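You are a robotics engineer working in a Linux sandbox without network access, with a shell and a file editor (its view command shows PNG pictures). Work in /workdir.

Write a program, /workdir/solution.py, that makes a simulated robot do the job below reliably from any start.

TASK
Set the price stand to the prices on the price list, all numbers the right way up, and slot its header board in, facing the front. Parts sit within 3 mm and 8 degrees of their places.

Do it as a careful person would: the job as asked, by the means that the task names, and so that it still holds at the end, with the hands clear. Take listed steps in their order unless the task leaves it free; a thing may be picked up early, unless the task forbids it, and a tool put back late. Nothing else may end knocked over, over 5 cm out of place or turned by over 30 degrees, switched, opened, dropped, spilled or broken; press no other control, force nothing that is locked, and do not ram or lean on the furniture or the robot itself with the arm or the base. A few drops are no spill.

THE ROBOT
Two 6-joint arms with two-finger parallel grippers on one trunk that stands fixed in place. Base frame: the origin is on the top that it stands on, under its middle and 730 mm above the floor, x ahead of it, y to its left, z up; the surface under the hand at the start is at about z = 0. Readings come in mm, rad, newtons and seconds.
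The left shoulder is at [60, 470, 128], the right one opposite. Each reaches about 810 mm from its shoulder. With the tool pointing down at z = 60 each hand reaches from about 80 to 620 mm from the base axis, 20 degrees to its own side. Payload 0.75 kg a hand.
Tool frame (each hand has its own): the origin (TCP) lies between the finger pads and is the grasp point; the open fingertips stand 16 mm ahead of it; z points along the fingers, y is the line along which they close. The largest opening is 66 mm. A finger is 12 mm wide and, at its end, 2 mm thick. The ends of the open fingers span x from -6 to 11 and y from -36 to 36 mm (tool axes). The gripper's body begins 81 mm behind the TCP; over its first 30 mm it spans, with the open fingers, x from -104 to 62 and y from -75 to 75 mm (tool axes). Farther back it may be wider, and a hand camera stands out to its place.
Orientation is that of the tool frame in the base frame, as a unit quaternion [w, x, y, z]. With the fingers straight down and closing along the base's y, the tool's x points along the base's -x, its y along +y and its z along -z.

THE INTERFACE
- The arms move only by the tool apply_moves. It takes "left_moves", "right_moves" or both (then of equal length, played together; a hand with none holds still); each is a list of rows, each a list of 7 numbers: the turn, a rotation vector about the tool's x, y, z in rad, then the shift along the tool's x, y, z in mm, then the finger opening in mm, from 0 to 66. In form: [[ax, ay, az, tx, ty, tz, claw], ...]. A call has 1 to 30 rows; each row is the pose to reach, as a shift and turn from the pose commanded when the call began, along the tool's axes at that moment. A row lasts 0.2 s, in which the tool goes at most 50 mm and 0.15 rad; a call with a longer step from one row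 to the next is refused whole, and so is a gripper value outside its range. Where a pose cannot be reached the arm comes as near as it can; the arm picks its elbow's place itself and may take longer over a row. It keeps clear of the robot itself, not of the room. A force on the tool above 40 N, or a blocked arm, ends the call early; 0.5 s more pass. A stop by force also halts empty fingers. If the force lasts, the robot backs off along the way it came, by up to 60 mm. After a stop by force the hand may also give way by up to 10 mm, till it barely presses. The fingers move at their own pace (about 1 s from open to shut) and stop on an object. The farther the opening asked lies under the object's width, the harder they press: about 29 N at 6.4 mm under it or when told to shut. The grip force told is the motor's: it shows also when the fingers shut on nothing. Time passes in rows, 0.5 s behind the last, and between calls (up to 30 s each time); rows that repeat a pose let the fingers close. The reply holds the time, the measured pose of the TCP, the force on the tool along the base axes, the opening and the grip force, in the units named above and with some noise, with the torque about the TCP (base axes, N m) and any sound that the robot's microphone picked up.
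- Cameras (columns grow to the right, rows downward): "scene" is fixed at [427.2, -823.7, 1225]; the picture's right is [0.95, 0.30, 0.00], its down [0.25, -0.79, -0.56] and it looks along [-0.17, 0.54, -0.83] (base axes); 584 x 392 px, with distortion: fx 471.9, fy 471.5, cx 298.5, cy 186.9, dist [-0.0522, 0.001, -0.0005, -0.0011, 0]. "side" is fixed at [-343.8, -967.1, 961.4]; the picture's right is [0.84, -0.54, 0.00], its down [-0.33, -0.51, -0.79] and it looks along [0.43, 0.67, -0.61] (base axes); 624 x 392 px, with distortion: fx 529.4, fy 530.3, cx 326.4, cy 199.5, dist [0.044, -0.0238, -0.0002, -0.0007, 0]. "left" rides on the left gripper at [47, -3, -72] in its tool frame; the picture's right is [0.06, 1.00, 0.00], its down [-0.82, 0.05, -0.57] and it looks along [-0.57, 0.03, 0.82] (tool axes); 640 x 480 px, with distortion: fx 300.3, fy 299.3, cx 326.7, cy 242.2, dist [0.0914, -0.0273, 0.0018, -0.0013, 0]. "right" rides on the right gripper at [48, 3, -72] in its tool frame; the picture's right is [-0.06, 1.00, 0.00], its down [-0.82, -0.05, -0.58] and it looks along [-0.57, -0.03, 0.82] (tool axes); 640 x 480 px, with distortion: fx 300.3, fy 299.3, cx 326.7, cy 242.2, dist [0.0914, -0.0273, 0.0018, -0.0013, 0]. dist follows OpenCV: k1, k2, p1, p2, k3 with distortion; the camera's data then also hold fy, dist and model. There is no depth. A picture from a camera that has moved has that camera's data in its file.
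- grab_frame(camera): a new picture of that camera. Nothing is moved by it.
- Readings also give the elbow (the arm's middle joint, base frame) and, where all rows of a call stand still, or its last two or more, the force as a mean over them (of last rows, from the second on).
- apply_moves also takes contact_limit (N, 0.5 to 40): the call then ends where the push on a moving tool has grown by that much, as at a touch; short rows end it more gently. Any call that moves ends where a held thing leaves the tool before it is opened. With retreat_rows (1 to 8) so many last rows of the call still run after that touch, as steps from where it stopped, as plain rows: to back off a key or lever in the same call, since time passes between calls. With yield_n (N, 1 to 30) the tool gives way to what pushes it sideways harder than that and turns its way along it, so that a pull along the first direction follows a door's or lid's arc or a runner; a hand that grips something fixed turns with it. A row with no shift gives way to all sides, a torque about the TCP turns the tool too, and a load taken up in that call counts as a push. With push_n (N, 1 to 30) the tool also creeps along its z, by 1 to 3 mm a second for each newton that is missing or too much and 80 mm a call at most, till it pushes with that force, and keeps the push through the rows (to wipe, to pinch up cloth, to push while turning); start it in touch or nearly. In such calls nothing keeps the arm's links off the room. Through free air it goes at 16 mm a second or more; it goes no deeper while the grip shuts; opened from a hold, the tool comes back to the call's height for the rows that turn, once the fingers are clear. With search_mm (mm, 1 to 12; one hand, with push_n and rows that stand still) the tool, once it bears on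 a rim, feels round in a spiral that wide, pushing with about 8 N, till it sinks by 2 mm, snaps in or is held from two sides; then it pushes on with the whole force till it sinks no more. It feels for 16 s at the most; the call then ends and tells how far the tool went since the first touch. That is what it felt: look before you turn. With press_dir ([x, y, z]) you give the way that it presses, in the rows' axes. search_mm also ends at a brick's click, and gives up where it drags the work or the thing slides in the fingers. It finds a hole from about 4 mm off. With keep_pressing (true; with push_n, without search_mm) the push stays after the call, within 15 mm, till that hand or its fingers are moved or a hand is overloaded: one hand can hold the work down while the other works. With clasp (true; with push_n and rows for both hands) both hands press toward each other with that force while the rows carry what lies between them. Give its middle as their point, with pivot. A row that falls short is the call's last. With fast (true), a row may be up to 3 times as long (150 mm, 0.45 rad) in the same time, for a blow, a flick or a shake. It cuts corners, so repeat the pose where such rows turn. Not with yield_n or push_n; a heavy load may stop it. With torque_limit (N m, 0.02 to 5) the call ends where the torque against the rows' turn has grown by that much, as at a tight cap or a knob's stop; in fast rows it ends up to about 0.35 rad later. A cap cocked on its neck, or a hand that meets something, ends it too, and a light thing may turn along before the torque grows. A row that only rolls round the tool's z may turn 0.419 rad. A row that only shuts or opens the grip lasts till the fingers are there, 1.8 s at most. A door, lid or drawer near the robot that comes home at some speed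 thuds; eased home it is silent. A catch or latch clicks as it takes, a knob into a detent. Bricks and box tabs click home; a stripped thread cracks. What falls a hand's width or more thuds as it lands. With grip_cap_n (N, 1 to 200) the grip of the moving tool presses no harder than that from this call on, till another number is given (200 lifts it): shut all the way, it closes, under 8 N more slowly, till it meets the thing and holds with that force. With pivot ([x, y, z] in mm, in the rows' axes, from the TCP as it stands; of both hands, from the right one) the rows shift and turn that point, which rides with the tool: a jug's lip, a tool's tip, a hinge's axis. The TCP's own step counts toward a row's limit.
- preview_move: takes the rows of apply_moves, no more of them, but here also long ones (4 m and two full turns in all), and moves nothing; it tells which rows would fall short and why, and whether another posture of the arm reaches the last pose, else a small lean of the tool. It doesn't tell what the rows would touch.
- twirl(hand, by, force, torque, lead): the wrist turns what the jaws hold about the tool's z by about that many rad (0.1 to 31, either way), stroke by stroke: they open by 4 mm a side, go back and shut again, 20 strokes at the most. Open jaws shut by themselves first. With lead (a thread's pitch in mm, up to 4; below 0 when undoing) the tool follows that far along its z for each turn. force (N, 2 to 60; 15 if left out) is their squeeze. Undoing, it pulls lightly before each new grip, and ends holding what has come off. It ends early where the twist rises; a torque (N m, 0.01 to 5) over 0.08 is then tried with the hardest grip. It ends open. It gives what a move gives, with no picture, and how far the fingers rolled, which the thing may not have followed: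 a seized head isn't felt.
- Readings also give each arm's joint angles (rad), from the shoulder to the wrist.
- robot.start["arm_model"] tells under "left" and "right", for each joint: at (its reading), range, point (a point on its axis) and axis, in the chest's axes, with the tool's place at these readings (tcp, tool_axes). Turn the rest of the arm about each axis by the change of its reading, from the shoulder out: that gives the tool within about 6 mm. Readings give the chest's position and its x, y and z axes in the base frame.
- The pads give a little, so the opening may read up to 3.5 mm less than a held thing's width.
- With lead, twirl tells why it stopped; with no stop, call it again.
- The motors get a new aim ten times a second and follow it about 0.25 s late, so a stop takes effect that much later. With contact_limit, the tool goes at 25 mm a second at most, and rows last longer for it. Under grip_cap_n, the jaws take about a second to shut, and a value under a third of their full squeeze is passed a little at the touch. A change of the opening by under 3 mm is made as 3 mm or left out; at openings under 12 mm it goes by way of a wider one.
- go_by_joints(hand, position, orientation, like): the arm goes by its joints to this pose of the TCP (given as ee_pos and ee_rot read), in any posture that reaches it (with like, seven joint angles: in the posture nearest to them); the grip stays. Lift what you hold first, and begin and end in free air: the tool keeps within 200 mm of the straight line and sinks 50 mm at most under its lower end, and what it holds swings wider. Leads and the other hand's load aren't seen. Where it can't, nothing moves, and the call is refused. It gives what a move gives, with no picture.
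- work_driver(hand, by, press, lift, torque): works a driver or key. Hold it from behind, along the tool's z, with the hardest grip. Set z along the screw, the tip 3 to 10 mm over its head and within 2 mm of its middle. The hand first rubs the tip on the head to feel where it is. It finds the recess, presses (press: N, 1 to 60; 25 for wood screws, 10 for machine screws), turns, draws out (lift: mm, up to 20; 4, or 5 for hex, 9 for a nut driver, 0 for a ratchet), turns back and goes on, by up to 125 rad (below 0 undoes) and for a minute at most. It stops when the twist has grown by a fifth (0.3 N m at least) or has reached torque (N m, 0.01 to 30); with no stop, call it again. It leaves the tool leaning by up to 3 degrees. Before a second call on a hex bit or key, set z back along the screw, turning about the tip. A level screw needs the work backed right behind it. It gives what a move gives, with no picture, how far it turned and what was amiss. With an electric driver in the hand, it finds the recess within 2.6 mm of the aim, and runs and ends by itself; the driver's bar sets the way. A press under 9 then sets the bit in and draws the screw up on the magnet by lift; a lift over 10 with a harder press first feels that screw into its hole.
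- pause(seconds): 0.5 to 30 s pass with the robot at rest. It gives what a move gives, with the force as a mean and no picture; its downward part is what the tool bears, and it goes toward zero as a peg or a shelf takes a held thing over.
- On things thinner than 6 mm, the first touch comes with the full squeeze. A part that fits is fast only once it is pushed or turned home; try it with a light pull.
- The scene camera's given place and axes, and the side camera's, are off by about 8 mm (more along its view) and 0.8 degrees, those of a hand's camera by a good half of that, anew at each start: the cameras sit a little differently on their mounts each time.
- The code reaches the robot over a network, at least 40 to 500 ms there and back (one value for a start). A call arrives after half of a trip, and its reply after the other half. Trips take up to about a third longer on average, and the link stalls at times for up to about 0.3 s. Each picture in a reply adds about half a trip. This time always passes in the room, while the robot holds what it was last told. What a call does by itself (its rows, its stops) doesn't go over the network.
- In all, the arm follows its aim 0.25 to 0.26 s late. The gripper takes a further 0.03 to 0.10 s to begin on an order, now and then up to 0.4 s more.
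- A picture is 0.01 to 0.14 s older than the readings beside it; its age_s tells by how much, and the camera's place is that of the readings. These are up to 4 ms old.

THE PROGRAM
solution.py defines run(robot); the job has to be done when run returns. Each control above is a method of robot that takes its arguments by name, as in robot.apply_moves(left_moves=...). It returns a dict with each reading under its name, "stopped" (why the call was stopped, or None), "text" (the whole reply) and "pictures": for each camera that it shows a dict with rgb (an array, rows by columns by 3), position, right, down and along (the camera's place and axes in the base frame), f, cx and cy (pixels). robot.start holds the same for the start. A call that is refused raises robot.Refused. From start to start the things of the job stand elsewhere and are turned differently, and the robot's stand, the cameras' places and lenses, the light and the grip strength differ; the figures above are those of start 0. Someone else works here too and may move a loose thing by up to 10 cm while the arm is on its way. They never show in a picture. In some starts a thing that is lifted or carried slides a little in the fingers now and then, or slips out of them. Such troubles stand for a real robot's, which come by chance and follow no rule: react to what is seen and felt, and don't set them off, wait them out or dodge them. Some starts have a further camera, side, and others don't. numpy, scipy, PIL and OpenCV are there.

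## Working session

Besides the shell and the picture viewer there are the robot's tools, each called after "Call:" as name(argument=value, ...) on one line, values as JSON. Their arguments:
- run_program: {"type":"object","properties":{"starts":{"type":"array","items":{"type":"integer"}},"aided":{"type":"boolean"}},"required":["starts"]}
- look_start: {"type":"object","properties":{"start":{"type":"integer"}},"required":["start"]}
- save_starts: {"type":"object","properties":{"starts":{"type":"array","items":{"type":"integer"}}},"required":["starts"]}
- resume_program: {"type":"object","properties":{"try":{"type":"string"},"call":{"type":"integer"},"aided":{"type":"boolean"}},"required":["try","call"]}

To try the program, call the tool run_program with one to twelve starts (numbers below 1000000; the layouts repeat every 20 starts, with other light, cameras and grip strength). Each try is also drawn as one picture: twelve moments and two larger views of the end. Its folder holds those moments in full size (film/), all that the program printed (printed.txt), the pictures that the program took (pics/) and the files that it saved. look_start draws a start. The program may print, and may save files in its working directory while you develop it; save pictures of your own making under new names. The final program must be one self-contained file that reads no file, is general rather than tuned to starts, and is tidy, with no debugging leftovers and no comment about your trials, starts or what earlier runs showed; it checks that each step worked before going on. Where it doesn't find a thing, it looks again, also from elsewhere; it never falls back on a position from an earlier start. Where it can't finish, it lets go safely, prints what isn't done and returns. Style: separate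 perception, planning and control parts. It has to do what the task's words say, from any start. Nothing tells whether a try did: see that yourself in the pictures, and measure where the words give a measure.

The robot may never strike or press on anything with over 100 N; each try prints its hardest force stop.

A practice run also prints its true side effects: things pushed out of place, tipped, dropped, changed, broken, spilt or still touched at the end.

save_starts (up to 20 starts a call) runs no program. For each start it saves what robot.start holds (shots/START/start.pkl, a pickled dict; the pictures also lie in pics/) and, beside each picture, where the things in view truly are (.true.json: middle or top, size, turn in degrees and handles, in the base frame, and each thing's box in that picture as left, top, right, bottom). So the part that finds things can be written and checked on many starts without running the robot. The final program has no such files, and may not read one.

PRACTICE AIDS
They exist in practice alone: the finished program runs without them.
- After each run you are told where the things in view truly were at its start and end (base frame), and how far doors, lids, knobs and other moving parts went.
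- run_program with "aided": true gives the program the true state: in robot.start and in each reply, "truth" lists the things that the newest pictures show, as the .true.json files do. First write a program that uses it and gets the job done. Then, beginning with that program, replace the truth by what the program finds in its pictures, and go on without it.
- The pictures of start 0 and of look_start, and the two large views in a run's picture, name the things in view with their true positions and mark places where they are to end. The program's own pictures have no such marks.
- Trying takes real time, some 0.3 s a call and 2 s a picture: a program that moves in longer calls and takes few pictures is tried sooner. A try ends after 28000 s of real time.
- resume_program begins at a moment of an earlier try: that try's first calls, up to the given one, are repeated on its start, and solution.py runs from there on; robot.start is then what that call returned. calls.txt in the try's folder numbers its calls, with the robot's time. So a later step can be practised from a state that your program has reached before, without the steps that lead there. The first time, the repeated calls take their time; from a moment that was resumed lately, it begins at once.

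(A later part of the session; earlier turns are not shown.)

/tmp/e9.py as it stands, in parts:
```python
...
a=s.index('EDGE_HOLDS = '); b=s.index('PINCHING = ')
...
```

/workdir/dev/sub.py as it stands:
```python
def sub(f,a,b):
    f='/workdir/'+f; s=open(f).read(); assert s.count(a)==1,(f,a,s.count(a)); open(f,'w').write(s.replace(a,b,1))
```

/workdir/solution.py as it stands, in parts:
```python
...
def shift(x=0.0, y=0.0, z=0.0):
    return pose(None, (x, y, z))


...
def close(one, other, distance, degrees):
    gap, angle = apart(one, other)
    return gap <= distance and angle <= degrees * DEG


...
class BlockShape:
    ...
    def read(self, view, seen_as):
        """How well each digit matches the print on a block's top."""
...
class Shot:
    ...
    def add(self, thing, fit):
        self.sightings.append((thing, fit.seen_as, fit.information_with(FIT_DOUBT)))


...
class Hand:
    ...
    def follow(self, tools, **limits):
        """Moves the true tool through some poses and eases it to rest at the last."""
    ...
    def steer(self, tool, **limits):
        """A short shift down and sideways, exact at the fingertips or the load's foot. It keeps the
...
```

```bash
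cd /workdir && cat build.sh && wc -l parts/*.py && cat parts/75_board.py
```

```text
#!/bin/bash
# build.sh [final]
cd /workdir
python3 - "$@" <<'P'
import glob,sys
s='\n\n'.join(open(f).read().rstrip('\n')+'\n' for f in sorted(glob.glob('parts/*.py')))
if 'final' not in sys.argv: s+=open('dev/debug.py').read()
for a in sys.argv[1:]:
    if a.endswith('.py'): s+=open(a).read()
open('solution.py','w').write(s); compile(s,'s','exec'); print(len(s.split('\n')),'lines')
P
    18 parts/00_head.py
   237 parts/10_geometry.py
   303 parts/20_pictures.py
    41 parts/25_hand.py
    97 parts/30_stand.py
    34 parts/35_glyphs.py
   131 parts/36_blocks.py
   154 parts/37_list.py
   143 parts/38_strays.py
    38 parts/39_table.py
   187 parts/40_world.py
   216 parts/45_scene.py
   253 parts/50_planning.py
    58 parts/55_handover.py
   197 parts/60_control.py
   148 parts/65_worker.py
    39 parts/68_setter.py
   211 parts/70_job.py
   235 parts/75_board.py
    24 parts/90_run.py
  2764 total
# ======================================================================
# The job: slotting the header board in
# ======================================================================

class BoardSetter(Setter):
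    """Brings the header board into its slot, with the free hand's camera looking on."""

    HOLDS, LEAVING_GAPS = FACE_HOLDS + EDGE_HOLDS, PINCHING

    def __init__(self, worker):
        super().__init__(worker)
        self.lost_at = None

    @property
    def seat(self):
        return self.scene.stand @ STAND.seat(SLOT)

    def undone(self):
        return [] if SLOT in self.scene.seated else [f"the {BOARD.NAME}"]

    def watch(self, hand, places, doubt):
        """Has a free hand photograph the board's face near one of some places, and returns the Fit or None."""
        worker, scene, place = self.worker, self.scene, places[0]
        for side in [None] * (hand not in worker.parked) + [0, 35, -35, 60, -60]:
            with suppress(Setback):
                if side is not None:
                    sight = place[:3, :3] @ turn((0, 0, side * DEG)) @ (0, 0.85, -0.53)
                    worker.face(hand, carry(place, (0, 0, 25)), sight, 250, (0, 0.05, 1))
                worker.look(hand)
                for guess in places:
                    if fit := scene.track(BOARD, scene.views(1)[0], guess, doubt + spread(1, 3), (24, 16, 10, 6, 3, 2)):
                        return fit
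        return None

    def along_top(self, place, doubt, reaches):
        """The board's place, corrected sideways by its upper edge in the latest picture; None if it isn't there."""
        view = self.scene.views(1)[0]
        fit = self.scene.track(BOARD_TOP, view, place, doubt + spread(0.3, 0.5), reaches)
        if fit is None:
            return None
        unsure = spread_about(shift(0, 0, BOARD.HEIGHT), (10, 10, 0.1), (30, 0.1, 30))
        return blend(place, doubt, view.camera @ fit.seen_as, fit.information_with(unsure))[0]

    def from_hold(self, hold, place, doubt, reaches):
        """The board's place as the camera of a hand at or near a hold last saw it; None if it isn't there."""
        if by_faces(hold):
            return self.along_top(place, doubt, reaches)
        place, _, fit = refit_stray(self.scene.views(1)[0], BOARD.all_edges, place, doubt + spread_about(hold.tool, 3, 3),
                                    self.scene.solids([BOARD]), (30, 20, 12, 6, 3, 2))
        return place if len(fit.agreeing) >= 15 and fit.share > 0.5 else None

    def measure_load(self, hand):
        """Finds how the board lies in the hand, and returns the stand's place as seen from
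        that hand, or else from the other; None if neither sees it."""
        scene, load = self.scene, hand.load
        looseness = 1 if by_faces(load.hold) else 10
        doubt = spread_about(load.pad, (0.3 * looseness, 10, 0.5 * looseness), (6, 0.4 * looseness, 6))
        fit = self.watch(self.worker.other(hand), [hand.tool @ load.in_hand @ slide for slide in load.slides(18, 18)], doubt)
        if fit is None:
            raise Setback("the board's face can't be seen")
        from_other = inverse(scene.views(1)[0].camera @ fit.seen_as)
        stands = [scene.stand_as_last_seen()]
        self.worker.look(hand)
        stands.append(scene.stand_as_last_seen())
        linked = all(stand is not None for stand in stands)
        seen = stands[1] @ inverse(from_other @ stands[0]) if linked else inverse(from_other)
        unsure = (spread_about(shift(0, 0, 37), (3, 0.2, 1), 0.4 if linked else 3)
                  + doubt_of(fit.seen_as, spread(0, (0, 0, 5))))
        place, doubt = blend(hand.tool @ load.in_hand, doubt, seen, fit.information_with(unsure))
        better = self.from_hold(load.hold, place, doubt, (6, 3, 2))
        load.in_hand = inverse(hand.tool) @ (place if better is None else better)
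        return stands[0] if stands[1] is None else stands[1]

    def straddle(self, hand, place, grip, way):
        """Comes from the direction `way` to a hold on the board, and pinches it."""
        self.worker.travel(hand, shift(*50 * way) @ place @ grip.hold.tool, grip.opening)
        self.worker.look(hand)
        sightings = (self.from_hold(grip.hold, place @ shift(0, aside), spread((0.5, 0.5, 3), (4, 5, 2)), (20, 12, 6, 3, 2))
                     for aside in (0, -10, 10))
        place = next((seen for seen in sightings if seen is not None), None)
        if place is None:
            raise Setback("the board has gone")
        tool = place @ grip.hold.tool
        hand.follow([shift(*distance * way) @ tool for distance in (45, 40)])
        if hand.follow([shift(*distance * way) @ tool for distance in (30, 20, 10, 0)], contact_limit=15):
            hand.steer(tool)
        if close(hand.tool, tool, 4, 3):
            hand.set_fingers(0)
        if not max(grip.hold.width - 4, 2.5) < hand.width < grip.hold.width + 1.5:
            self.withdraw(hand, grip.opening, way)
            raise Setback("the board wasn't gripped")
        in_hand = inverse(grip.hold.tool)
        in_hand[[0, 2], 3] = (inverse(hand.tool) @ place)[[0, 2], 3]
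        hand.load = Load(BOARD, in_hand, hand.width)

    @staticmethod
    def withdraw(hand, opening, way):
        hand.set_fingers(opening)
        hand.follow([shift(*distance * way) @ hand.tool for distance in (4, 15, 30, 45, 55)])

    def plan(self, takes):
        """A Transfer to the slot, to a hand that can slot the board in, or else just to the other hand."""
        room = self.room(BOARD)
        leaves = self.grips(room, self.seat, PINCHING)
        anyhow = [Grip(model, hold, astride(hold), -hold.cost) for model in self.worker.models for hold in FACE_HOLDS]
        direct = direct_transfer(takes, leaves)
        plan = leaves and (direct if direct and direct.cost < 4 else
                           handed_transfer(room, takes, leaves) or direct or handed_transfer(room, takes, anyhow))
        if not plan:
            raise Stuck("the board or its slot is out of reach")
        return plan

    def find_in_holder(self):
        worker, scene = self.worker, self.scene
        worker.look_at(carry(scene.board, (0, 0, 35)), unit(scene.board[:3, 1] - UP), 230)
        if scene.as_last_seen(scene.fixtures[BOARD]) is None:
            worker.locate(BOARD, scene.board[:3, 3])

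    def find_fallen(self):
        """Looks from several sides where the board was lost, and then toward its holder and its slot."""
        worker, scene = self.worker, self.scene
        scene.unmap_board()
        for near in [self.lost_at] + [between(self.lost_at, end, part) for part in (0.4, 0.8)
                                      for end in (scene.holder_place, self.seat)]:
            point, yaw = np.array([*near[:2, 3], 45]), yaw_of(near)
            count = sum(worker.look_at(point, turn((0, 0, yaw + angle * DEG)) @ (0, 0.64, -0.77), 280, (0, -0.25, 1))
                        for angle in (-50, 0, 50, 180))
            scene.map_fallen_board(point, yaw, max(count, 2))
            if scene.board is not None:
                self.lost_at = scene.board
                return
        raise Stuck("the board has fallen and isn't to be seen")

    def take(self):
        """Picks the board up, unless it sits in its slot, and gets it into a hand that can slot it in."""
        worker, scene = self.worker, self.scene
        (self.find_in_holder if self.lost_at is None else self.find_fallen)()
        if close(scene.board, self.seat, 4, 2.5):
            scene.unmap_board()
            scene.seated[SLOT] = BOARD
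            return
        room = self.room(BOARD)
        plan = self.plan(self.grips(room, scene.board, PINCHING) or self.grips(room, scene.board, (*PINCHING, 7), strict=False))
        hand, tool = worker.hand_of(plan.take), scene.board @ plan.take.hold.tool
        self.tried.append((hand.model, tool))
        worker.park(worker.other(hand))
        self.straddle(hand, scene.board, plan.take, way_up(tool))
        scene.unmap_board()
        hand.rise(35)
        if plan.via is not None:
            self.hand_over(hand, plan)

    def hand_over(self, hand, plan):
        worker, other = self.worker, self.worker.other(hand)
        worker.go(hand, plan.via @ inverse(hand.load.in_hand))
        with suppress(Setback):
            self.measure_load(hand)
        place = hand.tool @ hand.load.in_hand
        self.straddle(other, place, plan.leave, -(place @ plan.leave.hold.tool)[:3, 2])
        self.withdraw(hand, astride(hand.load.hold), -hand.tool[:3, 2])
        worker.park(hand)

    def insert(self, hand):
        worker, scene = self.worker, self.scene
        worker.go(hand, raised(scene.stand @ STAND.SLOT_MOUTH, 32) @ hand.load.hold.tool)
        for _ in range(12):
            stand = self.measure_load(hand)
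            if stand is None:
                hand.rise(40)
                worker.locate(STAND, scene.stand[:3, 3])
                return
            mouth, seat, place = stand @ STAND.SLOT_MOUTH, stand @ STAND.seat(SLOT), hand.tool @ hand.load.in_hand
            grip = self.leaving(hand, seat)
            if grip is None or not close(place, mouth, 50, 15):
                break
            if close(place, seat, 3, 2):
                self.let_go(hand, grip.opening)
                self.inspect(worker.other(hand))
                return
            if place[2, 3] > mouth[2, 3] + 15:
                hand.home_in(mouth @ inverse(hand.load.in_hand), 6)
            elif place[2, 3] > mouth[2, 3] + 1 and close(place, mouth, 12, 1):
                hand.steer(raised(mouth, 2) @ inverse(hand.load.in_hand))
                if not self.sink(hand, mouth, STAND.SLOT_DEPTH):
                    hand.rise(30)
            else:
                hand.rise(35)
        raise Setback("the board didn't go in")

    def inspect(self, hand):
        """The board counts as seated if a free hand sees it so, and else as lost."""
        scene = self.scene
        fit = self.watch(hand, [self.seat], spread(2, 3))
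        stand = scene.stand_as_last_seen()
        if fit and stand is not None:
            seat, seen = stand @ STAND.seat(SLOT), scene.views(1)[0].camera @ fit.seen_as
            information = fit.information_with(doubt_of(fit.seen_as, spread(0, (0, 0, 5))))
            if close(seen, seat, 10, 6) and close(blend(seat, spread((0.5, 5, 0.3), (2, 0.4, 5)), seen, information)[0], seat, 2.5, 3):
                scene.seated[SLOT] = BOARD
                return
        self.lost_at = self.seat

    def put_aside(self, hand):
        """Lowers the board into its holder again, or else onto the bare table, and lets go."""
        room, spots = self.room(), self.scene.table.bare_spots()
        rests = [np.eye(4)] + [pose(turn((side * math.pi / 2, 0, 0)), 7 * UP) for side in (-1, 1)]
        on_table = (flat_pose(x, y, yaw) @ rest for rest in rests for x, y in spots for yaw in np.arange(0, 360, 45) * DEG)
        for place in itertools.chain((self.scene.holder_place @ flat_pose(0, 0, yaw) for yaw in (0, math.pi)),
                                     (place for place in on_table
                                      if room.clearance([(BOARD.solid, place, 0.0)], table=False) > 20)):
            if grip := self.leaving(hand, place, room):
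                tool = place @ hand.load.hold.tool
                self.worker.go(hand, raised(tool, 45))
                hand.home_in(tool, 14)
                hand.feel_down(tool, (2.5, 4))
                self.let_go(hand, grip.opening)
                return

    def run(self):
        for _ in range(12):
            if SLOT in self.scene.seated:
                return
            hand = next((hand for hand in self.worker.hands if hand.load), None)
            try:
                if hand is None:
                    self.take()
                elif self.leaving(hand, self.seat):
                    self.insert(hand)
                else:
                    self.hand_over(hand, self.plan([Grip(hand.model, hand.load.hold, 0.0, 0.0)]))
            except Setback:
                continue
            except Dropped as drop:
                self.lost_at = drop.place
        raise Stuck("too many steps have failed")
```

```bash
cd /workdir && cat parts/60_control.py && cat parts/90_run.py parts/00_head.py && cat dev/sub.py
```

```text
# ======================================================================
# Control: one arm with its gripper and camera
# ======================================================================

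class Setback(Exception):
    """A step didn't work, so it is time to look and plan again."""


class Dropped(Exception):
    """The load has left the fingers on its way to the pose `place`."""

    def __init__(self, place):
        super().__init__("a thing slipped out of the fingers")
        self.place = place


class Stuck(Exception):
    """The job can't go on."""


@dataclass
class Load:
    """What a hand holds: a block's digit or the board, its pose in the tool frame and its width."""
    kind: object
    in_hand: np.ndarray
    width: float

    @property
    def hold(self):
        return Hold(inverse(self.in_hand), self.width + PAD_GIVE, 0.0)

    @property
    def pad(self):
        """Where the fingers pinch it, in its own frame."""
        return inverse(self.in_hand) @ shift(PAD_MIDDLE, 0, 12)

    @property
    def bare_foot(self):
        """How far it stands out below the fingertips."""
        return carry(inverse(self.in_hand), FINGERS[1].corners)[:, 2].min()

    def slides(self, degrees, distance):
        """Ways in which it may have slid between the fingers, in its own frame, the simplest first."""
        return [self.pad @ twist(np.array([0, angle * DEG, 0, x, 0, z])) @ inverse(self.pad) for angle, x, z in
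                sorted(grid((0, -degrees, degrees), (0, -distance, distance), (0, distance)), key=np.count_nonzero)]

    def solids(self, tool):
        return [(solid, tool @ self.in_hand) for solid in (BOARD.solids if self.kind is BOARD else [BLOCK.solid])]


class Hand:
    """Brings the true tool to wanted poses. The soft joints trail their command by their
    sag and by a band of friction, so each is led by that much in the way it has to go."""

    SAG = np.array([0, 21 / 550, 10 / 290, 0, 0, 0]) / 1000
    DRAG = np.array([0, 14 / 550, 0, 0, 0, 0]) / 1000
    FRICTION = np.array([4.5, 0.5, 7, 2.5, 2.5, 5]) / 1000

    def __init__(self, robot, side):
        self.robot, self.side = robot, side
        self.kinematics = Kinematics(robot.start["arm_model"][side], robot.start["chest position"][2])
        self._read(robot.start)
        self.told_mount = inverse(self.reading) @ View(robot.start["pictures"][side]).told
        self.model = ArmModel(self.kinematics, self.told_mount)
        self.white = np.ones(3, np.float32)
        self.slip = np.eye(4)
        self.ways, self.bias = np.zeros(6), np.zeros(6)
        self.opening, self.load = OPEN, None
        self.aim = self.kinematics.tool(self.angles + self._bands(self.angles)[0])
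        self.aim_is_known = False

    @property
    def tool(self):
        return self.model.tool(self.angles) @ self.slip

    def solids(self, tool, opening=0.0):
        """Forearm, hand and load with the tool at some pose."""
        held = [(*part, 0.0) for part in self.load.solids(tool)] if self.load else []
        return hand_solids(tool, max(self.width, opening)) + [forearm_solid(self.model, tool)] + held

    def _read(self, reply):
        self.joints = [float(angle) for angle in reply[f"{self.side}_joint angles"]]
        by_joints = self.kinematics.tool(self.kinematics.from_readings(self.joints))
        self.reading = pose(by_joints[:3, :3], reply[f"{self.side}_ee_pos"])
        self.angles = self.kinematics.solve(self.reading)
        self.width = reply[f"{self.side}_gripper_width"]
        return reply

    def _bands(self, angles):
        """The middle and the half width of the band in which each joint trails its command."""
        _, points, axes = self.kinematics.chain(angles)
        levers = (np.cross(points[4] - points, UP) * axes).sum(1)
        return levers * self.SAG, self.FRICTION + np.abs(levers) * self.DRAG

    def restate_aim(self):
        """Rows count from the commanded pose, so that is set outright when it is in doubt."""
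        x, y, z, w = Rotation.from_matrix(self.aim[:3, :3]).as_quat().tolist()
        with suppress(self.robot.Refused):
            self.robot.go_by_joints(hand=self.side, position=self.aim[:3, 3].tolist(), orientation=[w, x, y, z],
                                    like=self.joints)
            self.aim_is_known = True
        self._read(self.robot.pause(seconds=0.5))

    def _play(self, aims, **limits):
        """Commands a row of poses; False if the robot stopped or fell short."""
        steps, stopped = [], False
        for one, other in zip([self.aim] + aims, aims):
            distance, angle = apart(one, other)
            count = 1 + int(max(distance / 45, angle / 0.145))
            steps += [between(one, other, (k + 1) / count) for k in range(count)]
        while steps and not stopped:
            part, steps = steps[:30], steps[30:]
            rows = [[*untwist(inverse(self.aim) @ aim).tolist(), float(self.opening)] for aim in part]
            reply = self._read(self.robot.apply_moves(**{f"{self.side}_moves": rows}, **limits))
            stopped = reply["stopped"] or "out of reach" in reply["text"]
            self.aim = self.reading if stopped else part[-1]
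        if stopped:
            self.aim_is_known = False
            self._read(self.robot.pause(seconds=1.0))
        if self.load and self.width < 0.5 * self.load.width:
            place, self.load = self.tool @ self.load.in_hand, None
            raise Dropped(place)
        return not stopped

    def _learn(self, before):
        """Corrects the bands by how far the joints trail after a move from the angles `before`."""
        sag, band = self._bands(self.angles)
        lag, moved = self.kinematics.solve(self.aim) - self.angles - sag, self.angles - before
        self.bias += 0.55 * (np.abs(moved) > 0.005) * (lag - np.sign(moved) * band - self.bias)
        self.bias = np.clip(self.bias, lag - band, lag + band)
        self.ways = (lag - self.bias) / band

    def follow(self, tools, **limits):
        """Moves the true tool through some poses and eases it to rest at the last."""
        path = [self.angles] + [self.model.angles(tool @ inverse(self.slip)) for tool in tools]
        path[-1:] = [path[-1] + part * (path[-2] - path[-1]) for part in (0.4, 0.12, 0, 0)]
        aims, turned_at, ways = [], self.angles, self.ways
        for angles in path[1:]:
            moving = (np.abs(angles - turned_at) > 0.002) | ((angles - turned_at) * ways > 0)
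            ways = np.where(moving, np.sign(angles - turned_at), ways)
            turned_at = np.where(moving, angles, turned_at)
            sag, band = self._bands(angles)
            aims.append(self.kinematics.tool(angles + sag + ways * band))
        arrived, self.bias = self._play(aims, **limits), np.zeros(6)
        self._learn(path[-min(len(path), 7)])
        return arrived

    def steer(self, tool, **limits):
        """A short shift down and sideways, exact at the fingertips or the load's foot. It keeps the
        commanded turn, since small changes of that come out unevenly, and seeks the shift that
        drags the joints into place."""
        point = self.load.in_hand[:3, 3] if self.load else (PAD_MIDDLE, 0, TIP_REACH)
        start, aims, aim, angles = carry(self.tool, point), [], self.aim, self.angles
        way = np.minimum(carry(tool, point) - start, (math.inf, math.inf, 0))
        sag, band = self._bands(angles)
        for part in (0.3, 0.65, 0.9, 1):
            for _ in range(9):
                free = self.kinematics.solve(aim) - sag - self.bias
                dragged = np.clip(angles, free - band, free + band)
                aim = shift(*0.6 * (start + part * way - carry(self.model.tool(dragged) @ self.slip, point))) @ aim
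            aims.append(aim)
            angles = dragged
        before, arrived = self.angles, self._play(aims + [aim], **limits)
        self._learn(before)
        return arrived

    def home_in(self, tool, height):
        """Comes down to some height right above a pose."""
        self.follow([above(tool, height + rest) for rest in (20, 15, 10)])
        self.steer(above(tool, height))

    def press_to(self, tool, **limits):
        """Goes down to a pose, a second time if it falls short."""
        if self.steer(tool, **limits) and self.tool[2, 3] > tool[2, 3] + 1.5:
            self.steer(tool, **limits)

    def feel_down(self, tool, radii):
        """Goes down to a pose. A load that bears on a rim above it is slid round in circles until it sinks."""
        bias = self.bias
        for radius, angle in [(0, 0), *grid(radii, np.arange(0, 360, 60) * DEG)]:
            self.bias = bias.copy()
            if not self.steer(shift(radius * math.cos(angle), radius * math.sin(angle)) @ tool):
                break
            if self.tool[2, 3] < tool[2, 3] + 3:
                return True
        return False

    def rise(self, height):
        return self.follow([above(self.tool, part) for part in np.linspace(3, height, 1 + int(height / 9))])

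    def set_fingers(self, opening):
        self.opening, self.load = opening, None
        self._play([self.aim] * 4)

    def photograph(self):
        view = View(self.robot.grab_frame(camera=self.side)["pictures"][self.side])
        return view, Shot(self.model, self.kinematics.solve(view.told @ inverse(self.told_mount)))
# ======================================================================
# The job as a whole
# ======================================================================

def run(robot):
    worker = Worker(robot)
    blocks, board = BlockSetter(worker), BoardSetter(worker)
    troubles = (Setback, Dropped, Stuck, robot.Refused)
    try:
        worker.survey()
        blocks.prices = worker.read_prices()
        blocks.run()
        board.run()
        if board.lost_at is not None:
            blocks.run()
    except troubles as reason:
        for hand in worker.hands:
            with suppress(*troubles):
                if hand.load:
                    (board if hand.load.kind is BOARD else blocks).put_aside(hand)
        print(f"Stopped because {reason}. Not done: {', '.join(blocks.undone() + board.undone())}.")
    for hand in worker.hands:
        with suppress(*troubles):
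            worker.park(hand)
"""Sets a price stand to the prices on the price list and slots its header board in.

Lengths are in mm and angles in rad. Poses are 4x4 matrices in the base frame unless
their name says otherwise.
"""
import copy
import itertools
import math
from contextlib import suppress
from dataclasses import dataclass, field
from functools import cache, cached_property

import cv2
import numpy as np
from numpy.linalg import norm
from scipy.ndimage import binary_opening
from scipy.optimize import linear_sum_assignment
from scipy.spatial.transform import Rotation
def sub(f,a,b):
    f='/workdir/'+f; s=open(f).read(); assert s.count(a)==1,(f,a,s.count(a)); open(f,'w').write(s.replace(a,b,1))
```

```bash
cd /workdir && cat parts/65_worker.py parts/68_setter.py parts/70_job.py
```

```text
# ======================================================================
# Control: both arms, going places and looking
# ======================================================================

class Worker:
    """Both hands, moved one at a time, and what they have seen."""

    LOOKOUTS = grid((120, 290, 450), (-380, -190, 0, 190, 380), [15])

    def __init__(self, robot):
        self.hands = [Hand(robot, "right"), Hand(robot, "left")]
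        self.models = [hand.model for hand in self.hands]
        self.scene = Scene(self.models)
        self.parked = set()

    def hand_of(self, grip):
        return self.hands[self.models.index(grip.model)]

    def other(self, hand):
        return self.hands[1 - self.hands.index(hand)]

    def room_for(self, hand):
        other = self.other(hand)
        return Room(self.scene.obstacles() + [part[:2] for part in other.solids(other.tool)])

    @staticmethod
    def outward(hand):
        return math.copysign(1, hand.kinematics.shoulder[1])

    def travel(self, hand, tool, opening=0.0):
        """Goes to a pose in free air along a clear path."""
        if not hand.aim_is_known:
            hand.rise(25)
            hand.restate_aim()
        opening = 0.0 if hand.load else opening
        path = plan_path(hand.model, self.room_for(hand), hand.tool, tool, lambda at: hand.solids(at, opening))
        if path is None:
            raise Setback("there is no clear way")
        self.parked.discard(hand)
        hand.opening, hand.slip = opening or hand.opening, np.eye(4)
        if not hand.follow(path):
            raise Setback("the arm was stopped")

    def park(self, hand):
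        side = self.outward(hand)
        if hand not in self.parked:
            self.travel(hand, shift(285, 400 * side, 210) @ downward(-side * math.pi / 2))
            self.parked.add(hand)

    def go(self, hand, tool, opening=0.0):
        self.park(self.other(hand))
        self.travel(hand, tool, opening)

    def study(self, hand, view, shot):
        other = self.other(hand)
        view.white = hand.white
        view.robot = [part[:2] for part in other.solids(other.tool)] + (hand.load.solids(shot.tool) if hand.load else [])
        cover_fingers(view, hand.model.mount, hand.width, 4)
        seen = self.scene.take_in(view, shot)
        hand.slip = twist(shot.slip)
        return seen

    def look(self, hand):
        return self.study(hand, *hand.photograph())

    def face(self, hand, *wanted):
        """Brings a free hand's camera to a viewpoint while the other hand stays where it is."""
        tool = viewpoint(hand.model, self.room_for(hand), hand.tool, *wanted)
        if tool is None:
            raise Setback("there is no such viewpoint")
        self.travel(hand, tool, OPEN)

    def look_at(self, target, sight=-UP, distance=250, spot=(0, -0.42, 1), farther=False):
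        """Takes a picture of a point with the nearer, or the farther, of the hands that can."""
        room = Room(self.scene.obstacles())
        for hand in sorted(self.hands, key=lambda hand: math.dist(hand.kinematics.shoulder, target)
                           + 80 * (hand in self.parked), reverse=farther):
            tool = viewpoint(hand.model, room, hand.tool, target, sight, distance, spot)
            if tool is not None:
                with suppress(Setback):
                    self.go(hand, tool, OPEN)
                    self.look(hand)
                    return True
        return False

    def search(self, near, found, most=None, sight=-UP):
        """Looks at a point and then at the whole table bit by bit, again from closer, and again
        with the other camera, until `found()` holds."""
        targets = [near] + sorted(self.LOOKOUTS, key=lambda lookout: math.dist(lookout, near))
        looks = list(itertools.product(((250, False), (180, False), (220, True)), targets))
        return any(self.look_at(target, sight, distance, farther=farther) and found()
                   for (distance, farther), target in looks[:most])

    def examine(self, examined):
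        """Looks from three sides at each new suspect in the latest picture, and maps those that are blocks."""
        for point in self.scene.suspects():
            if all(math.dist(point, other) > 20 for other in examined):
                examined.append(point)
                count = sum(self.look_at(point, turn((0, 0, angle * DEG)) @ (0.55, 0, -0.83), 170) for angle in (0, 120, 240))
                self.scene.map_stray(point, max(count, 2))

    def locate(self, shape, near):
        """Finds a large thing that isn't where it was expected."""
        scene = self.scene
        if not self.search(near, lambda: scene.as_last_seen(scene.fixtures.get(shape)) is not None or scene.find(shape, 1),
                           sight=-shape.FACE):
            raise Stuck(f"the {shape.NAME} isn't to be seen")

    def survey(self):
        """Each hand photographs its half of the table and finds its own fingers in the pictures."""
        for hand in self.hands:
            hand.restate_aim()
        for hand in self.hands:
            side, sights = self.outward(hand), []
            tools = [shift(285, y * side, z) @ downward(-side * math.pi / 2)
                     for y, z in ((400, 210), (290, 210), (180, 210), (80, 230))]
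            tools += [shift(270, y * side, 240) @ downward(-0.15 * side, -0.2) for y in (60, 270)]
            for tool in tools:
                with suppress(Setback):
                    self.go(hand, tool, OPEN)
                    sights.append(hand.photograph())
            views = [view for view, _ in sights]
            fingers = views and locate_fingers(views, hand.told_mount, hand.width)
            if not fingers:
                raise Stuck(f"the {hand.side} camera doesn't show its fingers")
            hand.model.mount = inverse(fingers.seen_as)
            for view in views:
                cover_fingers(view, hand.model.mount, hand.width, 4)
            hand.white = colour_cast(views)
            for sight in sights:
                self.study(hand, *sight)
        for shape in (STAND, LIST, BOARD):
            if not self.scene.find(shape):
                self.locate(shape, self.LOOKOUTS.mean(0))

    def read_prices(self):
        scene = self.scene
        sheet = scene.list_place @ LIST.SHEET
        targets = [(carry(sheet, (x, 140, 0)), -sheet[:3, 2], 330, (0, 0.15, 1)) for x in (-30, -100, 70)]
        targets += [(carry(scene.stand, (-71, y, 30)), -UP, 220) for y in (-40, 10)]
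        looks = list(itertools.product((False, True), targets))
        while not (prices := scene.prices()):
            if not looks:
                raise Stuck("the prices can't be read")
            farther, target = looks.pop(0)
            self.look_at(*target, farther=farther)
        scene.sights_kept = 4
        return prices
# ======================================================================
# The job: what blocks and board have in common
# ======================================================================

class Setter:
    """Chooses grips, lowers loads into their places and lets go of them."""

    HOLDS, LEAVING_GAPS = (), ()

    def __init__(self, worker):
        self.worker, self.scene = worker, worker.scene
        self.tried = []

    def room(self, *but):
        return Room(self.scene.obstacles(but))

    def grips(self, room, place, gaps, strict=True):
        """The grips at a place; those that have been tried there before cost more."""
        found = grips(self.worker.models, room, place, self.HOLDS, gaps, strict)
        for grip in found:
            grip.cost += sum(model is grip.model and close(tool, place @ grip.hold.tool, 12, 12) for model, tool in self.tried)
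        return sorted(found, key=lambda grip: grip.cost)

    def leaving(self, hand, place, room=None):
        """The grip with which the load, as it lies in the hand, could be left at a place."""
        options = grips([hand.model], room or self.room(), place, [hand.load.hold], self.LEAVING_GAPS, strict=False)
        return options[0] if options else None

    @staticmethod
    def sink(hand, mouth, depth):
        """Lowers the load from just above a hole's mouth to its floor; False if it stays on the rim."""
        tool = mouth @ hand.load.hold.tool
        return (hand.feel_down(raised(tool, -6), (2.5, 4))
                and hand.feel_down(raised(hand.tool, tool[2, 3] - depth - 1 - hand.tool[2, 3]), [2.5]))

    @staticmethod
    def let_go(hand, opening):
        hand.set_fingers(opening)
        hand.rise(45)
# ======================================================================
# The job: setting the numbers
# ======================================================================

class BlockSetter(Setter):
    """Brings the number blocks into their holes. A step is (block, hole, Transfer)."""

    HOLDS, LEAVING_GAPS = BLOCK_HOLDS, LEAVING

    def __init__(self, worker):
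        super().__init__(worker)
        self.prices = {}

    @property
    def open_holes(self):
        return [hole for hole in self.prices if hole not in self.scene.seated]

    def undone(self):
        return [f"the {self.prices[row, column]} in row {row + 1} from the front, place {column + 1} from the right"
                for row, column in self.open_holes] if self.prices else ["all prices"]

    def takes(self, thing):
        return self.grips(self.room(thing), thing.place, TAKING)

    def relay(self, thing, takes, leaves, **how):
        room = self.room(thing)
        return relayed_transfer(room, free_spots(room, self.scene.table.bare_spots()), thing.place, takes, leaves, **how)

    def righting_step(self, things):
        """Stands one of some blocks upright on a free spot, or lays it where that can be done next."""
        leaves = upright_grips(self.worker.models)
        for thing in things:
            takes = self.takes(thing)
            if plan := self.relay(thing, takes, leaves) or self.relay(thing, takes, leaves, rests=BLOCK.lying):
                return thing, None, plan
        return None

    def setting_step(self):
        """Brings a block to its hole, or to a spot from which it can get there."""
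        scene, worker, room = self.scene, self.worker, self.room()
        leaves = {hole: self.grips(room, scene.stand @ STAND.seat(hole), LEAVING) for hole in self.open_holes}
        options = []
        for thing in scene.blocks:
            holes = [hole for hole in leaves if self.prices[hole] == thing.kind and leaves[hole]]
            if holes and (takes := self.takes(thing)):
                options += [(thing, hole, takes, direct_transfer(takes, leaves[hole])) for hole in holes]
        direct = [(thing, hole, plan) for thing, hole, _, plan in options if plan and plan.cost < 2.6]
        if direct:
            return min(direct, key=lambda option: option[2].take.cost - 0.8 * option[2].leave.cost
                       + (worker.hand_of(option[2].take) in worker.parked))
        for thing, hole, takes, plan in sorted(options, key=lambda option: option[2][0].cost):
            relay = self.relay(thing, takes, leaves[hole])
            if relay or plan:
                return thing, hole, plan if plan and not (relay and relay.cost < plan.cost) else relay
        return None

    def freeing_step(self):
        """Moves the nearest neighbour of a block that there is no room to grip; spare blocks stay."""
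        scene, wanted = self.scene, {STRAY, *(self.prices[hole] for hole in self.open_holes)}
        for thing in (thing for thing in scene.blocks if thing.kind in wanted):
            places = {other: other.place for other in scene.blocks if other is not thing and other.kind in wanted}
            places.update({hole: scene.stand @ STAND.seat(hole) for hole in self.prices if hole in scene.seated})
            for other in sorted(places, key=lambda other: apart(places[other], thing.place)[0]):
                if close(places[other], thing.place, 65, 180) and self.grips(self.room(other), places[other], TAKING):
                    return self.righting_step([scene.unseat(other) if other in scene.seated else other])
        return None

    def choose(self):
        strays = [thing for thing in self.scene.blocks if thing.kind is STRAY]
        if strays and (step := self.righting_step(strays) or self.freeing_step()):
            return step
        return self.setting_step() or self.freeing_step()

    def take(self, thing, grip):
        worker, hand = self.worker, self.worker.hand_of(grip)
        self.tried.append((grip.model, thing.place @ grip.hold.tool))
        worker.go(hand, above(thing.place @ grip.hold.tool, 44), grip.hold.width + TAKING[0])
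        worker.look(hand)
        place = self.scene.block_as_last_seen(thing) if thing.present else None
        if place is None:
            thing.present = False
            raise Setback("the block has gone")
        options = grips([hand.model], self.room(thing), place, [grip.hold], TAKING, strict=False)
        if not options:
            raise Setback("there is no room for the fingers")
        tool, hand.opening, thing.present = place @ grip.hold.tool, options[0].opening, False
        hand.home_in(tool, 20)
        hand.press_to(tool, contact_limit=15)
        if any(close(hand.tool, raised(tool, -depth), 3.5, 3) for depth in (0, 3)):
            hand.set_fingers(0)
        if not -4 < hand.width - grip.hold.width < 2:
            self.let_go(hand, options[0].opening)
            raise Setback("the block wasn't gripped")
        in_hand = inverse(hand.tool) @ place
        in_hand[1, 3] = inverse(grip.hold.tool)[1, 3]
        hand.load = Load(thing.kind, in_hand, hand.width)
        hand.rise(25)

    def measure_load(self, hand):
        """Looks at the held block and at what lies under it; False if its digit can't be made out."""
        self.worker.look(hand)
        view, load = self.scene.views(1)[0], hand.load
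        fit = load.kind is not STRAY and BLOCK.track(view, load.kind, inverse(hand.model.mount) @ load.in_hand,
                                                     spread_about(load.pad, (2, 15, 2), (5, 0.7, 5)), load.slides(20, 5))
        if fit:
            load.in_hand = hand.model.mount @ fit.seen_as
        return bool(fit)

    def insert(self, hand, hole):
        worker, scene, load = self.worker, self.scene, hand.load
        self.tried.append((hand.model, scene.stand @ STAND.seat(hole) @ load.hold.tool))
        stand_is_fresh = False
        for attempt in range(4):
            worker.go(hand, raised(scene.stand @ STAND.mouth(*hole), 30) @ load.hold.tool)
            measured = self.measure_load(hand)
            stand = scene.stand_as_last_seen()
            if stand is None and not stand_is_fresh:
                worker.locate(STAND, scene.stand[:3, 3])
                stand_is_fresh = True
                continue
            mouth = (scene.stand if stand is None else stand) @ STAND.mouth(*hole)
            depth = np.clip(load.bare_foot, 5, STAND.HOLE_DEPTH - attempt)
            grip = self.leaving(hand, raised(scene.stand @ STAND.mouth(*hole), -depth))
            if grip is None or not measured:
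                break
            if close(hand.tool @ load.in_hand, raised(mouth, 30), 12, 8):
                hand.home_in(mouth @ load.hold.tool, 4)
                if self.sink(hand, mouth, depth):
                    self.let_go(hand, grip.opening)
                    scene.seated[hole] = load.kind
                    worker.look(hand)
                    return
                hand.rise(25)
        raise Setback("the block didn't go in")

    def inspect(self, holes):
        """Makes sure of the digits in some holes; a hole counts as open again unless some picture shows it right."""
        scene, confirmed = self.scene, set()
        looks = ((None, False), ((0, 0.35, -0.94), False), ((0.4, 0.2, -0.89), False), ((-0.4, 0.2, -0.89), False),
                 ((0, 0.35, -0.94), True))
        for hole, (sight, farther) in itertools.product(holes, looks):
            top = carry(scene.stand @ STAND.seat(hole), 2 * BLOCK.MIDDLE)
            if hole not in confirmed and (not sight or self.worker.look_at(top, scene.stand[:3, :3] @ sight, 180, farther=farther)):
                confirmed.update(other for other in holes if other not in confirmed and scene.block_in_hole(other))
        for hole in set(holes) - confirmed:
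            del scene.seated[hole]

    def set_down(self, hand, place):
        self.worker.go(hand, above(place @ hand.load.hold.tool, 40))
        self.measure_load(hand)
        tool, grip = place @ hand.load.hold.tool, self.leaving(hand, place)
        if grip is None or self.room().clearance([(BLOCK.solid, place, 0.0)], table=False) < 4:
            raise Setback("there is no room for the block")
        hand.follow([above(tool, height) for height in (28, 16, 7)])
        hand.press_to(raised(tool, -0.5))
        self.let_go(hand, grip.opening)
        self.worker.look(hand)

    def put_aside(self, hand):
        """Leaves a held block on a free spot of the table near by, upright if that can be."""
        room, now = self.room(), hand.tool @ hand.load.in_hand
        places = [(cost + math.dist((x, y), now[:2, 3]) / 200 + tilt_of(rest), flat_pose(x, y, yaw_of(now) + turned) @ rest)
                  for x, y, cost in free_spots(room, self.scene.table.bare_spots())
                  for turned in np.arange(0, 360, 60) * DEG for rest in (np.eye(4), *BLOCK.lying)]
        tools = np.array([place for _, place in places]).reshape(-1, 4, 4) @ hand.load.hold.tool
        costs = rough_cost(hand.model, tools) + [cost + apart(place, now)[1] / 2 for cost, place in places]
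        possible = (places[k][1] for k in np.argsort(costs) if self.leaving(hand, places[k][1], room))
        for place in itertools.islice(possible, 6):
            with suppress(Setback):
                self.set_down(hand, place)
                return
        raise Stuck("there is nowhere to leave a block")

    def count(self):
        """How many blocks of use are accounted for."""
        return sum(thing.kind in (STRAY, *self.prices.values()) for thing in self.scene.blocks) + len(self.scene.seated)

    def search(self, near, found, most=None):
        """Looks for blocks, upright or fallen, until `found()` holds."""
        examined = []
        return self.worker.search(near, lambda: found() or self.worker.examine(examined) or found(), most)

    def perform(self, thing, hole, plan):
        """Carries out a step, and looks for the block if it isn't accounted for afterwards."""
        hand, count = self.worker.hand_of(plan.take), self.count()
        with suppress(Dropped):
            with suppress(Setback):
                self.take(thing, plan.take)
                if plan.via is None:
                    self.insert(hand, hole)
                else:
                    self.set_down(hand, plan.via)
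            if hand.load:
                self.put_aside(hand)
        near = hand.tool[:3, 3] * (1, 1, 0) + BLOCK.MIDDLE
        if hole in self.scene.seated:
            self.inspect([hole])
        if self.count() < count:
            self.search(near, lambda: self.count() >= count, 5)

    def run(self):
        for _ in range(5 * len(self.prices)):
            if not self.open_holes:
                self.inspect(list(self.prices))
            step = self.choose()
            if not (step or self.open_holes):
                return
            if not (step or self.search(self.scene.stand[:3, 3], self.choose)):
                raise Stuck("a block is missing or out of reach")
            self.perform(*step or self.choose())
        raise Stuck("too many steps have failed")
```

```bash
cd /workdir/dev && python3 - <<'P'
from sub import sub
sub('parts/75_board.py','''        if hand.follow([shift(*distance * way) @ tool for distance in (30, 20, 10, 0)], contact_limit=15):
            hand.steer(tool)
''','''        arrived = hand.follow([shift(*distance * way) @ tool for distance in (30, 20, 10, 0)], contact_limit=15)
        if arrived and not close(hand.tool, tool, 2, 3):
            hand.steer(tool)
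''')
P
cd /workdir && ./build.sh final && python3 - <<'P'
import ast,re,collections
s=open('solution.py').read(); t=ast.parse(s)
L=s.split('\n')
print('long lines',[(i+1,len(l)) for i,l in enumerate(L) if len(l)>120].__len__(), max(map(len,L)))
print(collections.Counter(min(len(l)//5*5,140) for l in L if len(l)>110))
# unused definitions
words=collections.Counter(re.findall(r'[A-Za-z_]\w*',s))
names=set()
for n in ast.walk(t):
    if isinstance(n,(ast.FunctionDef,ast.ClassDef)): names.add(n.name)
    elif isinstance(n,ast.Name) and isinstance(n.ctx,ast.Store): names.add(n.id)
    elif isinstance(n,ast.Attribute) and isinstance(n.ctx,ast.Store): names.add(n.attr)
    elif isinstance(n,ast.alias): names.add((n.asname or n.name).split('.')[0])
    elif isinstance(n,ast.arg): names.add(n.arg)
print('once',[n for n in names if words[n]<2])
for f in ast.walk(t):
    if isinstance(f,ast.FunctionDef):
        st={n.id for n in ast.walk(f) if isinstance(n,ast.Name) and isinstance(n.ctx,ast.Store)}|{a.arg for a in f.args.args}
        ld={n.id for n in ast.walk(f) if isinstance(n,ast.Name) and isinstance(n.ctx,ast.Load)}
        u=st-ld-{'_','self'}
        if u: print(f.name,u)
P
grep -n "open(\|print(\|pickle\|truth\|\.load(\|imread\|imwrite\|start [0-9]\|trial\|debug\|TODO" solution.py; grep -n "#" solution.py | grep -v "# ====" | head -60
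```

```text
2804 lines
long lines 33 135
Counter({110: 50, 115: 49, 120: 28, 125: 12, 130: 1, 135: 1})
once ['__post_init__']
__init__ {'up', 'across'}
845:        def likeness(trials):
847:                     for yaw, x, y in trials]
848:            colours = sample(view.smooth, view.project(np.array([carry(trial, top) for trial in poses])))
859:            trial, digit = np.unravel_index(scores.argmax(), scores.shape)
862:            fit = Fit(poses[trial], None, None, None)
864:                fit = fit_edges(view, self.edges[digit], poses[trial], spread((4, 4, 8), (10, 10, 12)), reaches,
1523:        trials = [[self.track(shape, view, place, spread((1.5, 1.5, 4), (9, 9, 4)), (16, 10, 6, 3, 2))
1525:        fits = max(trials, key=lambda fits: sum(len(fit.agreeing) * fit.share ** 6 for fit in fits if fit), default=[])
2800:        print(f"Stopped because {reason}. Not done: {', '.join(blocks.undone() + board.undone())}.")
22:# Geometry
261:# Perception: pictures, and fitting a model's edges to them
566:# Perception: the fingers in their own camera
609:# Perception: the price stand
708:# Perception: the number blocks
711:# Outlines of the digits 0 to 9 on a block as seen from above, in tenths of a mm.
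877:# Perception: the price list and the header board
1033:# Perception: things that have fallen and lie anyhow
1178:# Perception: where the table is bare
1218:# Perception: a map of the table, estimated together with the arms' errors
1625:# Planning: room for the hand, grips and paths
1880:# Planning: holding the board, and passing it from hand to hand
1940:# Control: one arm with its gripper and camera
2139:# Control: both arms, going places and looking
2289:# The job: what blocks and board have in common
2330:# The job: setting the numbers
2543:# The job: slotting the header board in
2781:# The job as a whole
```

```bash
cd /workdir && grep -n "across" parts/*.py | head -20; awk 'length>120 {print FILENAME":"FNR": "$0}' parts/*.py
```

```text
parts/20_pictures.py:152:    return [(start, start + run, max(1, round(norm(run) / spacing)), PRINTED, inward * unit(across), colour, [normal])
parts/20_pictures.py:153:            for start, run, across in sides]
parts/20_pictures.py:158:    """For each edge point in view, the strongest edges of the picture across it."""
parts/20_pictures.py:167:    """Searches `reach` pixels across the edges of a model that lies at `seen_as` in the
parts/25_hand.py:11:    """A finger as its camera sees it, in the tool frame: up its inner edge, across its tip,
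parts/37_list.py:40:        across, up, face = self.SHEET[:3, :3].T
parts/50_planning.py:225:    """The lowest clear path up, across and down; `parts_at` gives the moving solids at a tool pose."""
parts/50_planning.py:234:        across = [tool for one, other in zip(stops, stops[1:]) for tool in sweep(model, one, other)]
parts/50_planning.py:235:        if all(room.clearance(parts_at(tool)) >= needed and strain(model, tool, 2) < math.inf for tool in across):
parts/50_planning.py:236:            return sweep(model, start, stops[0]) + across + sweep(model, stops[-1], end)
parts/10_geometry.py:146:         ring = [turn((0, 0, angle * DEG))[:, 0] * half_width / math.cos(22.5 * DEG) for angle in np.arange(22.5, 360, 45)]
parts/30_stand.py:35:         return raised(self.SLOT_MOUTH, -self.SLOT_DEPTH) if hole == SLOT else raised(self.mouth(*hole), -self.HOLE_DEPTH)
parts/36_blocks.py:83:             if 18 < area * pixel_area < 190 and pixel_area < 2.2 and all(math.dist(spot, other) > 18 for other in spots):
parts/37_list.py:45:                            + [(*carry(self.SHEET, [(x0, y0, 0), (x1, y1, 0)]), count, STROKE, np.zeros(3), -GREEN, [face])
parts/37_list.py:121:         sheet = rectangle((2.2 - length, -thickness - 0.2, self.TAB_HEIGHT + 2.2), (155.6, 0, 0), (0, 0, 45.6), 4, 1, GREEN)
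parts/37_list.py:122:         self.edges = Edges(sheet + [(a, b, max(2, round(math.dist(a, b) / 6)), OUTLINE, one + other, GREEN, [one, other])
parts/37_list.py:125:         self.all_edges = Edges(sheet + [(a, b, max(1, round(math.dist(a, b) / 6)), OUTLINE, np.zeros(3), GREEN, [one, other])
parts/38_strays.py:66:         new[:, :3, :3] = Rotation.from_rotvec(chance.normal(0, size * turning, middles.shape)).as_matrix() @ places[:, :3, :3]
parts/38_strays.py:88:     """The block laid flat on its lowest face, on the table or the step of about that height; None if it is far from that."""
parts/38_strays.py:103:     for place, tilting, bonus in [(place, 6, 0.0) for place in loose] + [(settled(place), 0.3, 0.08) for place in loose]:
parts/45_scene.py:54:         return (STAND.filled(frozenset(self.seated)) if shape is STAND else shape).track(view, place, doubt, reaches, screens)
parts/45_scene.py:70:             if abs(place[2, 3]) < 1.5 + 3 * height_doubt and tilt_of(place) < 14 * DEG and not self._on_stand(view, place):
parts/45_scene.py:191:         self.fallen_board = fit_fallen_board(self.views(count), point, yaw, (self.holder_place, self.stand @ STAND.seat(SLOT)),
parts/50_planning.py:200:     return np.where((slack > 25) & (lean < 54 * DEG), (lean / 0.6) ** 2 + 2 * np.maximum(0, 1 - slack / 65) ** 2, math.inf)
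parts/50_planning.py:229:     options = [(lowest + rise, False) for rise in (0, 15, 30, 45, 60, 80, 110)] + [(max(lowest, z), True) for z in (150, 220)]
parts/50_planning.py:230:     for needed, (height, detour) in [*itertools.product([ample], options), *itertools.product([ample / 2], options[5:])]:
parts/55_handover.py:13:                    @ shift(0, 0, -depth - 25 * abs(math.sin(roll))) @ downward(flip, lean) @ shift(-PAD_MIDDLE, 0, -TIP_REACH),
parts/55_handover.py:15:               for side, roll, x, depth, flip, lean in grid((-1, 1), (0, -0.33, 0.33), (-71, 71), (1, 3.5, 6), (0, math.pi),
parts/55_handover.py:54:                 one, other = (hand_solids(tool, astride(grip.hold)) + [forearm_solid(grip.model, tool)] for grip, tool in tools)
parts/65_worker.py:57:         view.robot = [part[:2] for part in other.solids(other.tool)] + (hand.load.solids(shot.tool) if hand.load else [])
parts/65_worker.py:99:                 count = sum(self.look_at(point, turn((0, 0, angle * DEG)) @ (0.55, 0, -0.83), 170) for angle in (0, 120, 240))
parts/65_worker.py:105:         if not self.search(near, lambda: scene.as_last_seen(scene.fixtures.get(shape)) is not None or scene.find(shape, 1),
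parts/68_setter.py:21:             grip.cost += sum(model is grip.model and close(tool, place @ grip.hold.tool, 12, 12) for model, tool in self.tried)
parts/70_job.py:27:         return relayed_transfer(room, free_spots(room, self.scene.table.bare_spots()), thing.place, takes, leaves, **how)
parts/70_job.py:104:                                                      spread_about(load.pad, (2, 15, 2), (5, 0.7, 5)), load.slides(20, 5))
parts/70_job.py:143:             if hole not in confirmed and (not sight or self.worker.look_at(top, scene.stand[:3, :3] @ sight, 180, farther=farther)):
parts/70_job.py:162:         places = [(cost + math.dist((x, y), now[:2, 3]) / 200 + tilt_of(rest), flat_pose(x, y, yaw_of(now) + turned) @ rest)
parts/75_board.py:48:         place, _, fit = refit_stray(self.scene.views(1)[0], BOARD.all_edges, place, doubt + spread_about(hold.tool, 3, 3),
parts/75_board.py:58:         fit = self.watch(self.worker.other(hand), [hand.tool @ load.in_hand @ slide for slide in load.slides(18, 18)], doubt)
parts/75_board.py:78:         sightings = (self.from_hold(grip.hold, place @ shift(0, aside), spread((0.5, 0.5, 3), (4, 5, 2)), (20, 12, 6, 3, 2))
parts/75_board.py:144:         plan = self.plan(self.grips(room, scene.board, PINCHING) or self.grips(room, scene.board, (*PINCHING, 7), strict=False))
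parts/75_board.py:199:             if close(seen, seat, 10, 6) and close(blend(seat, spread((0.5, 5, 0.3), (2, 0.4, 5)), seen, information)[0], seat, 2.5, 3):
parts/75_board.py:208:         on_table = (flat_pose(x, y, yaw) @ rest for rest in rests for x, y in spots for yaw in np.arange(0, 360, 45) * DEG)
```

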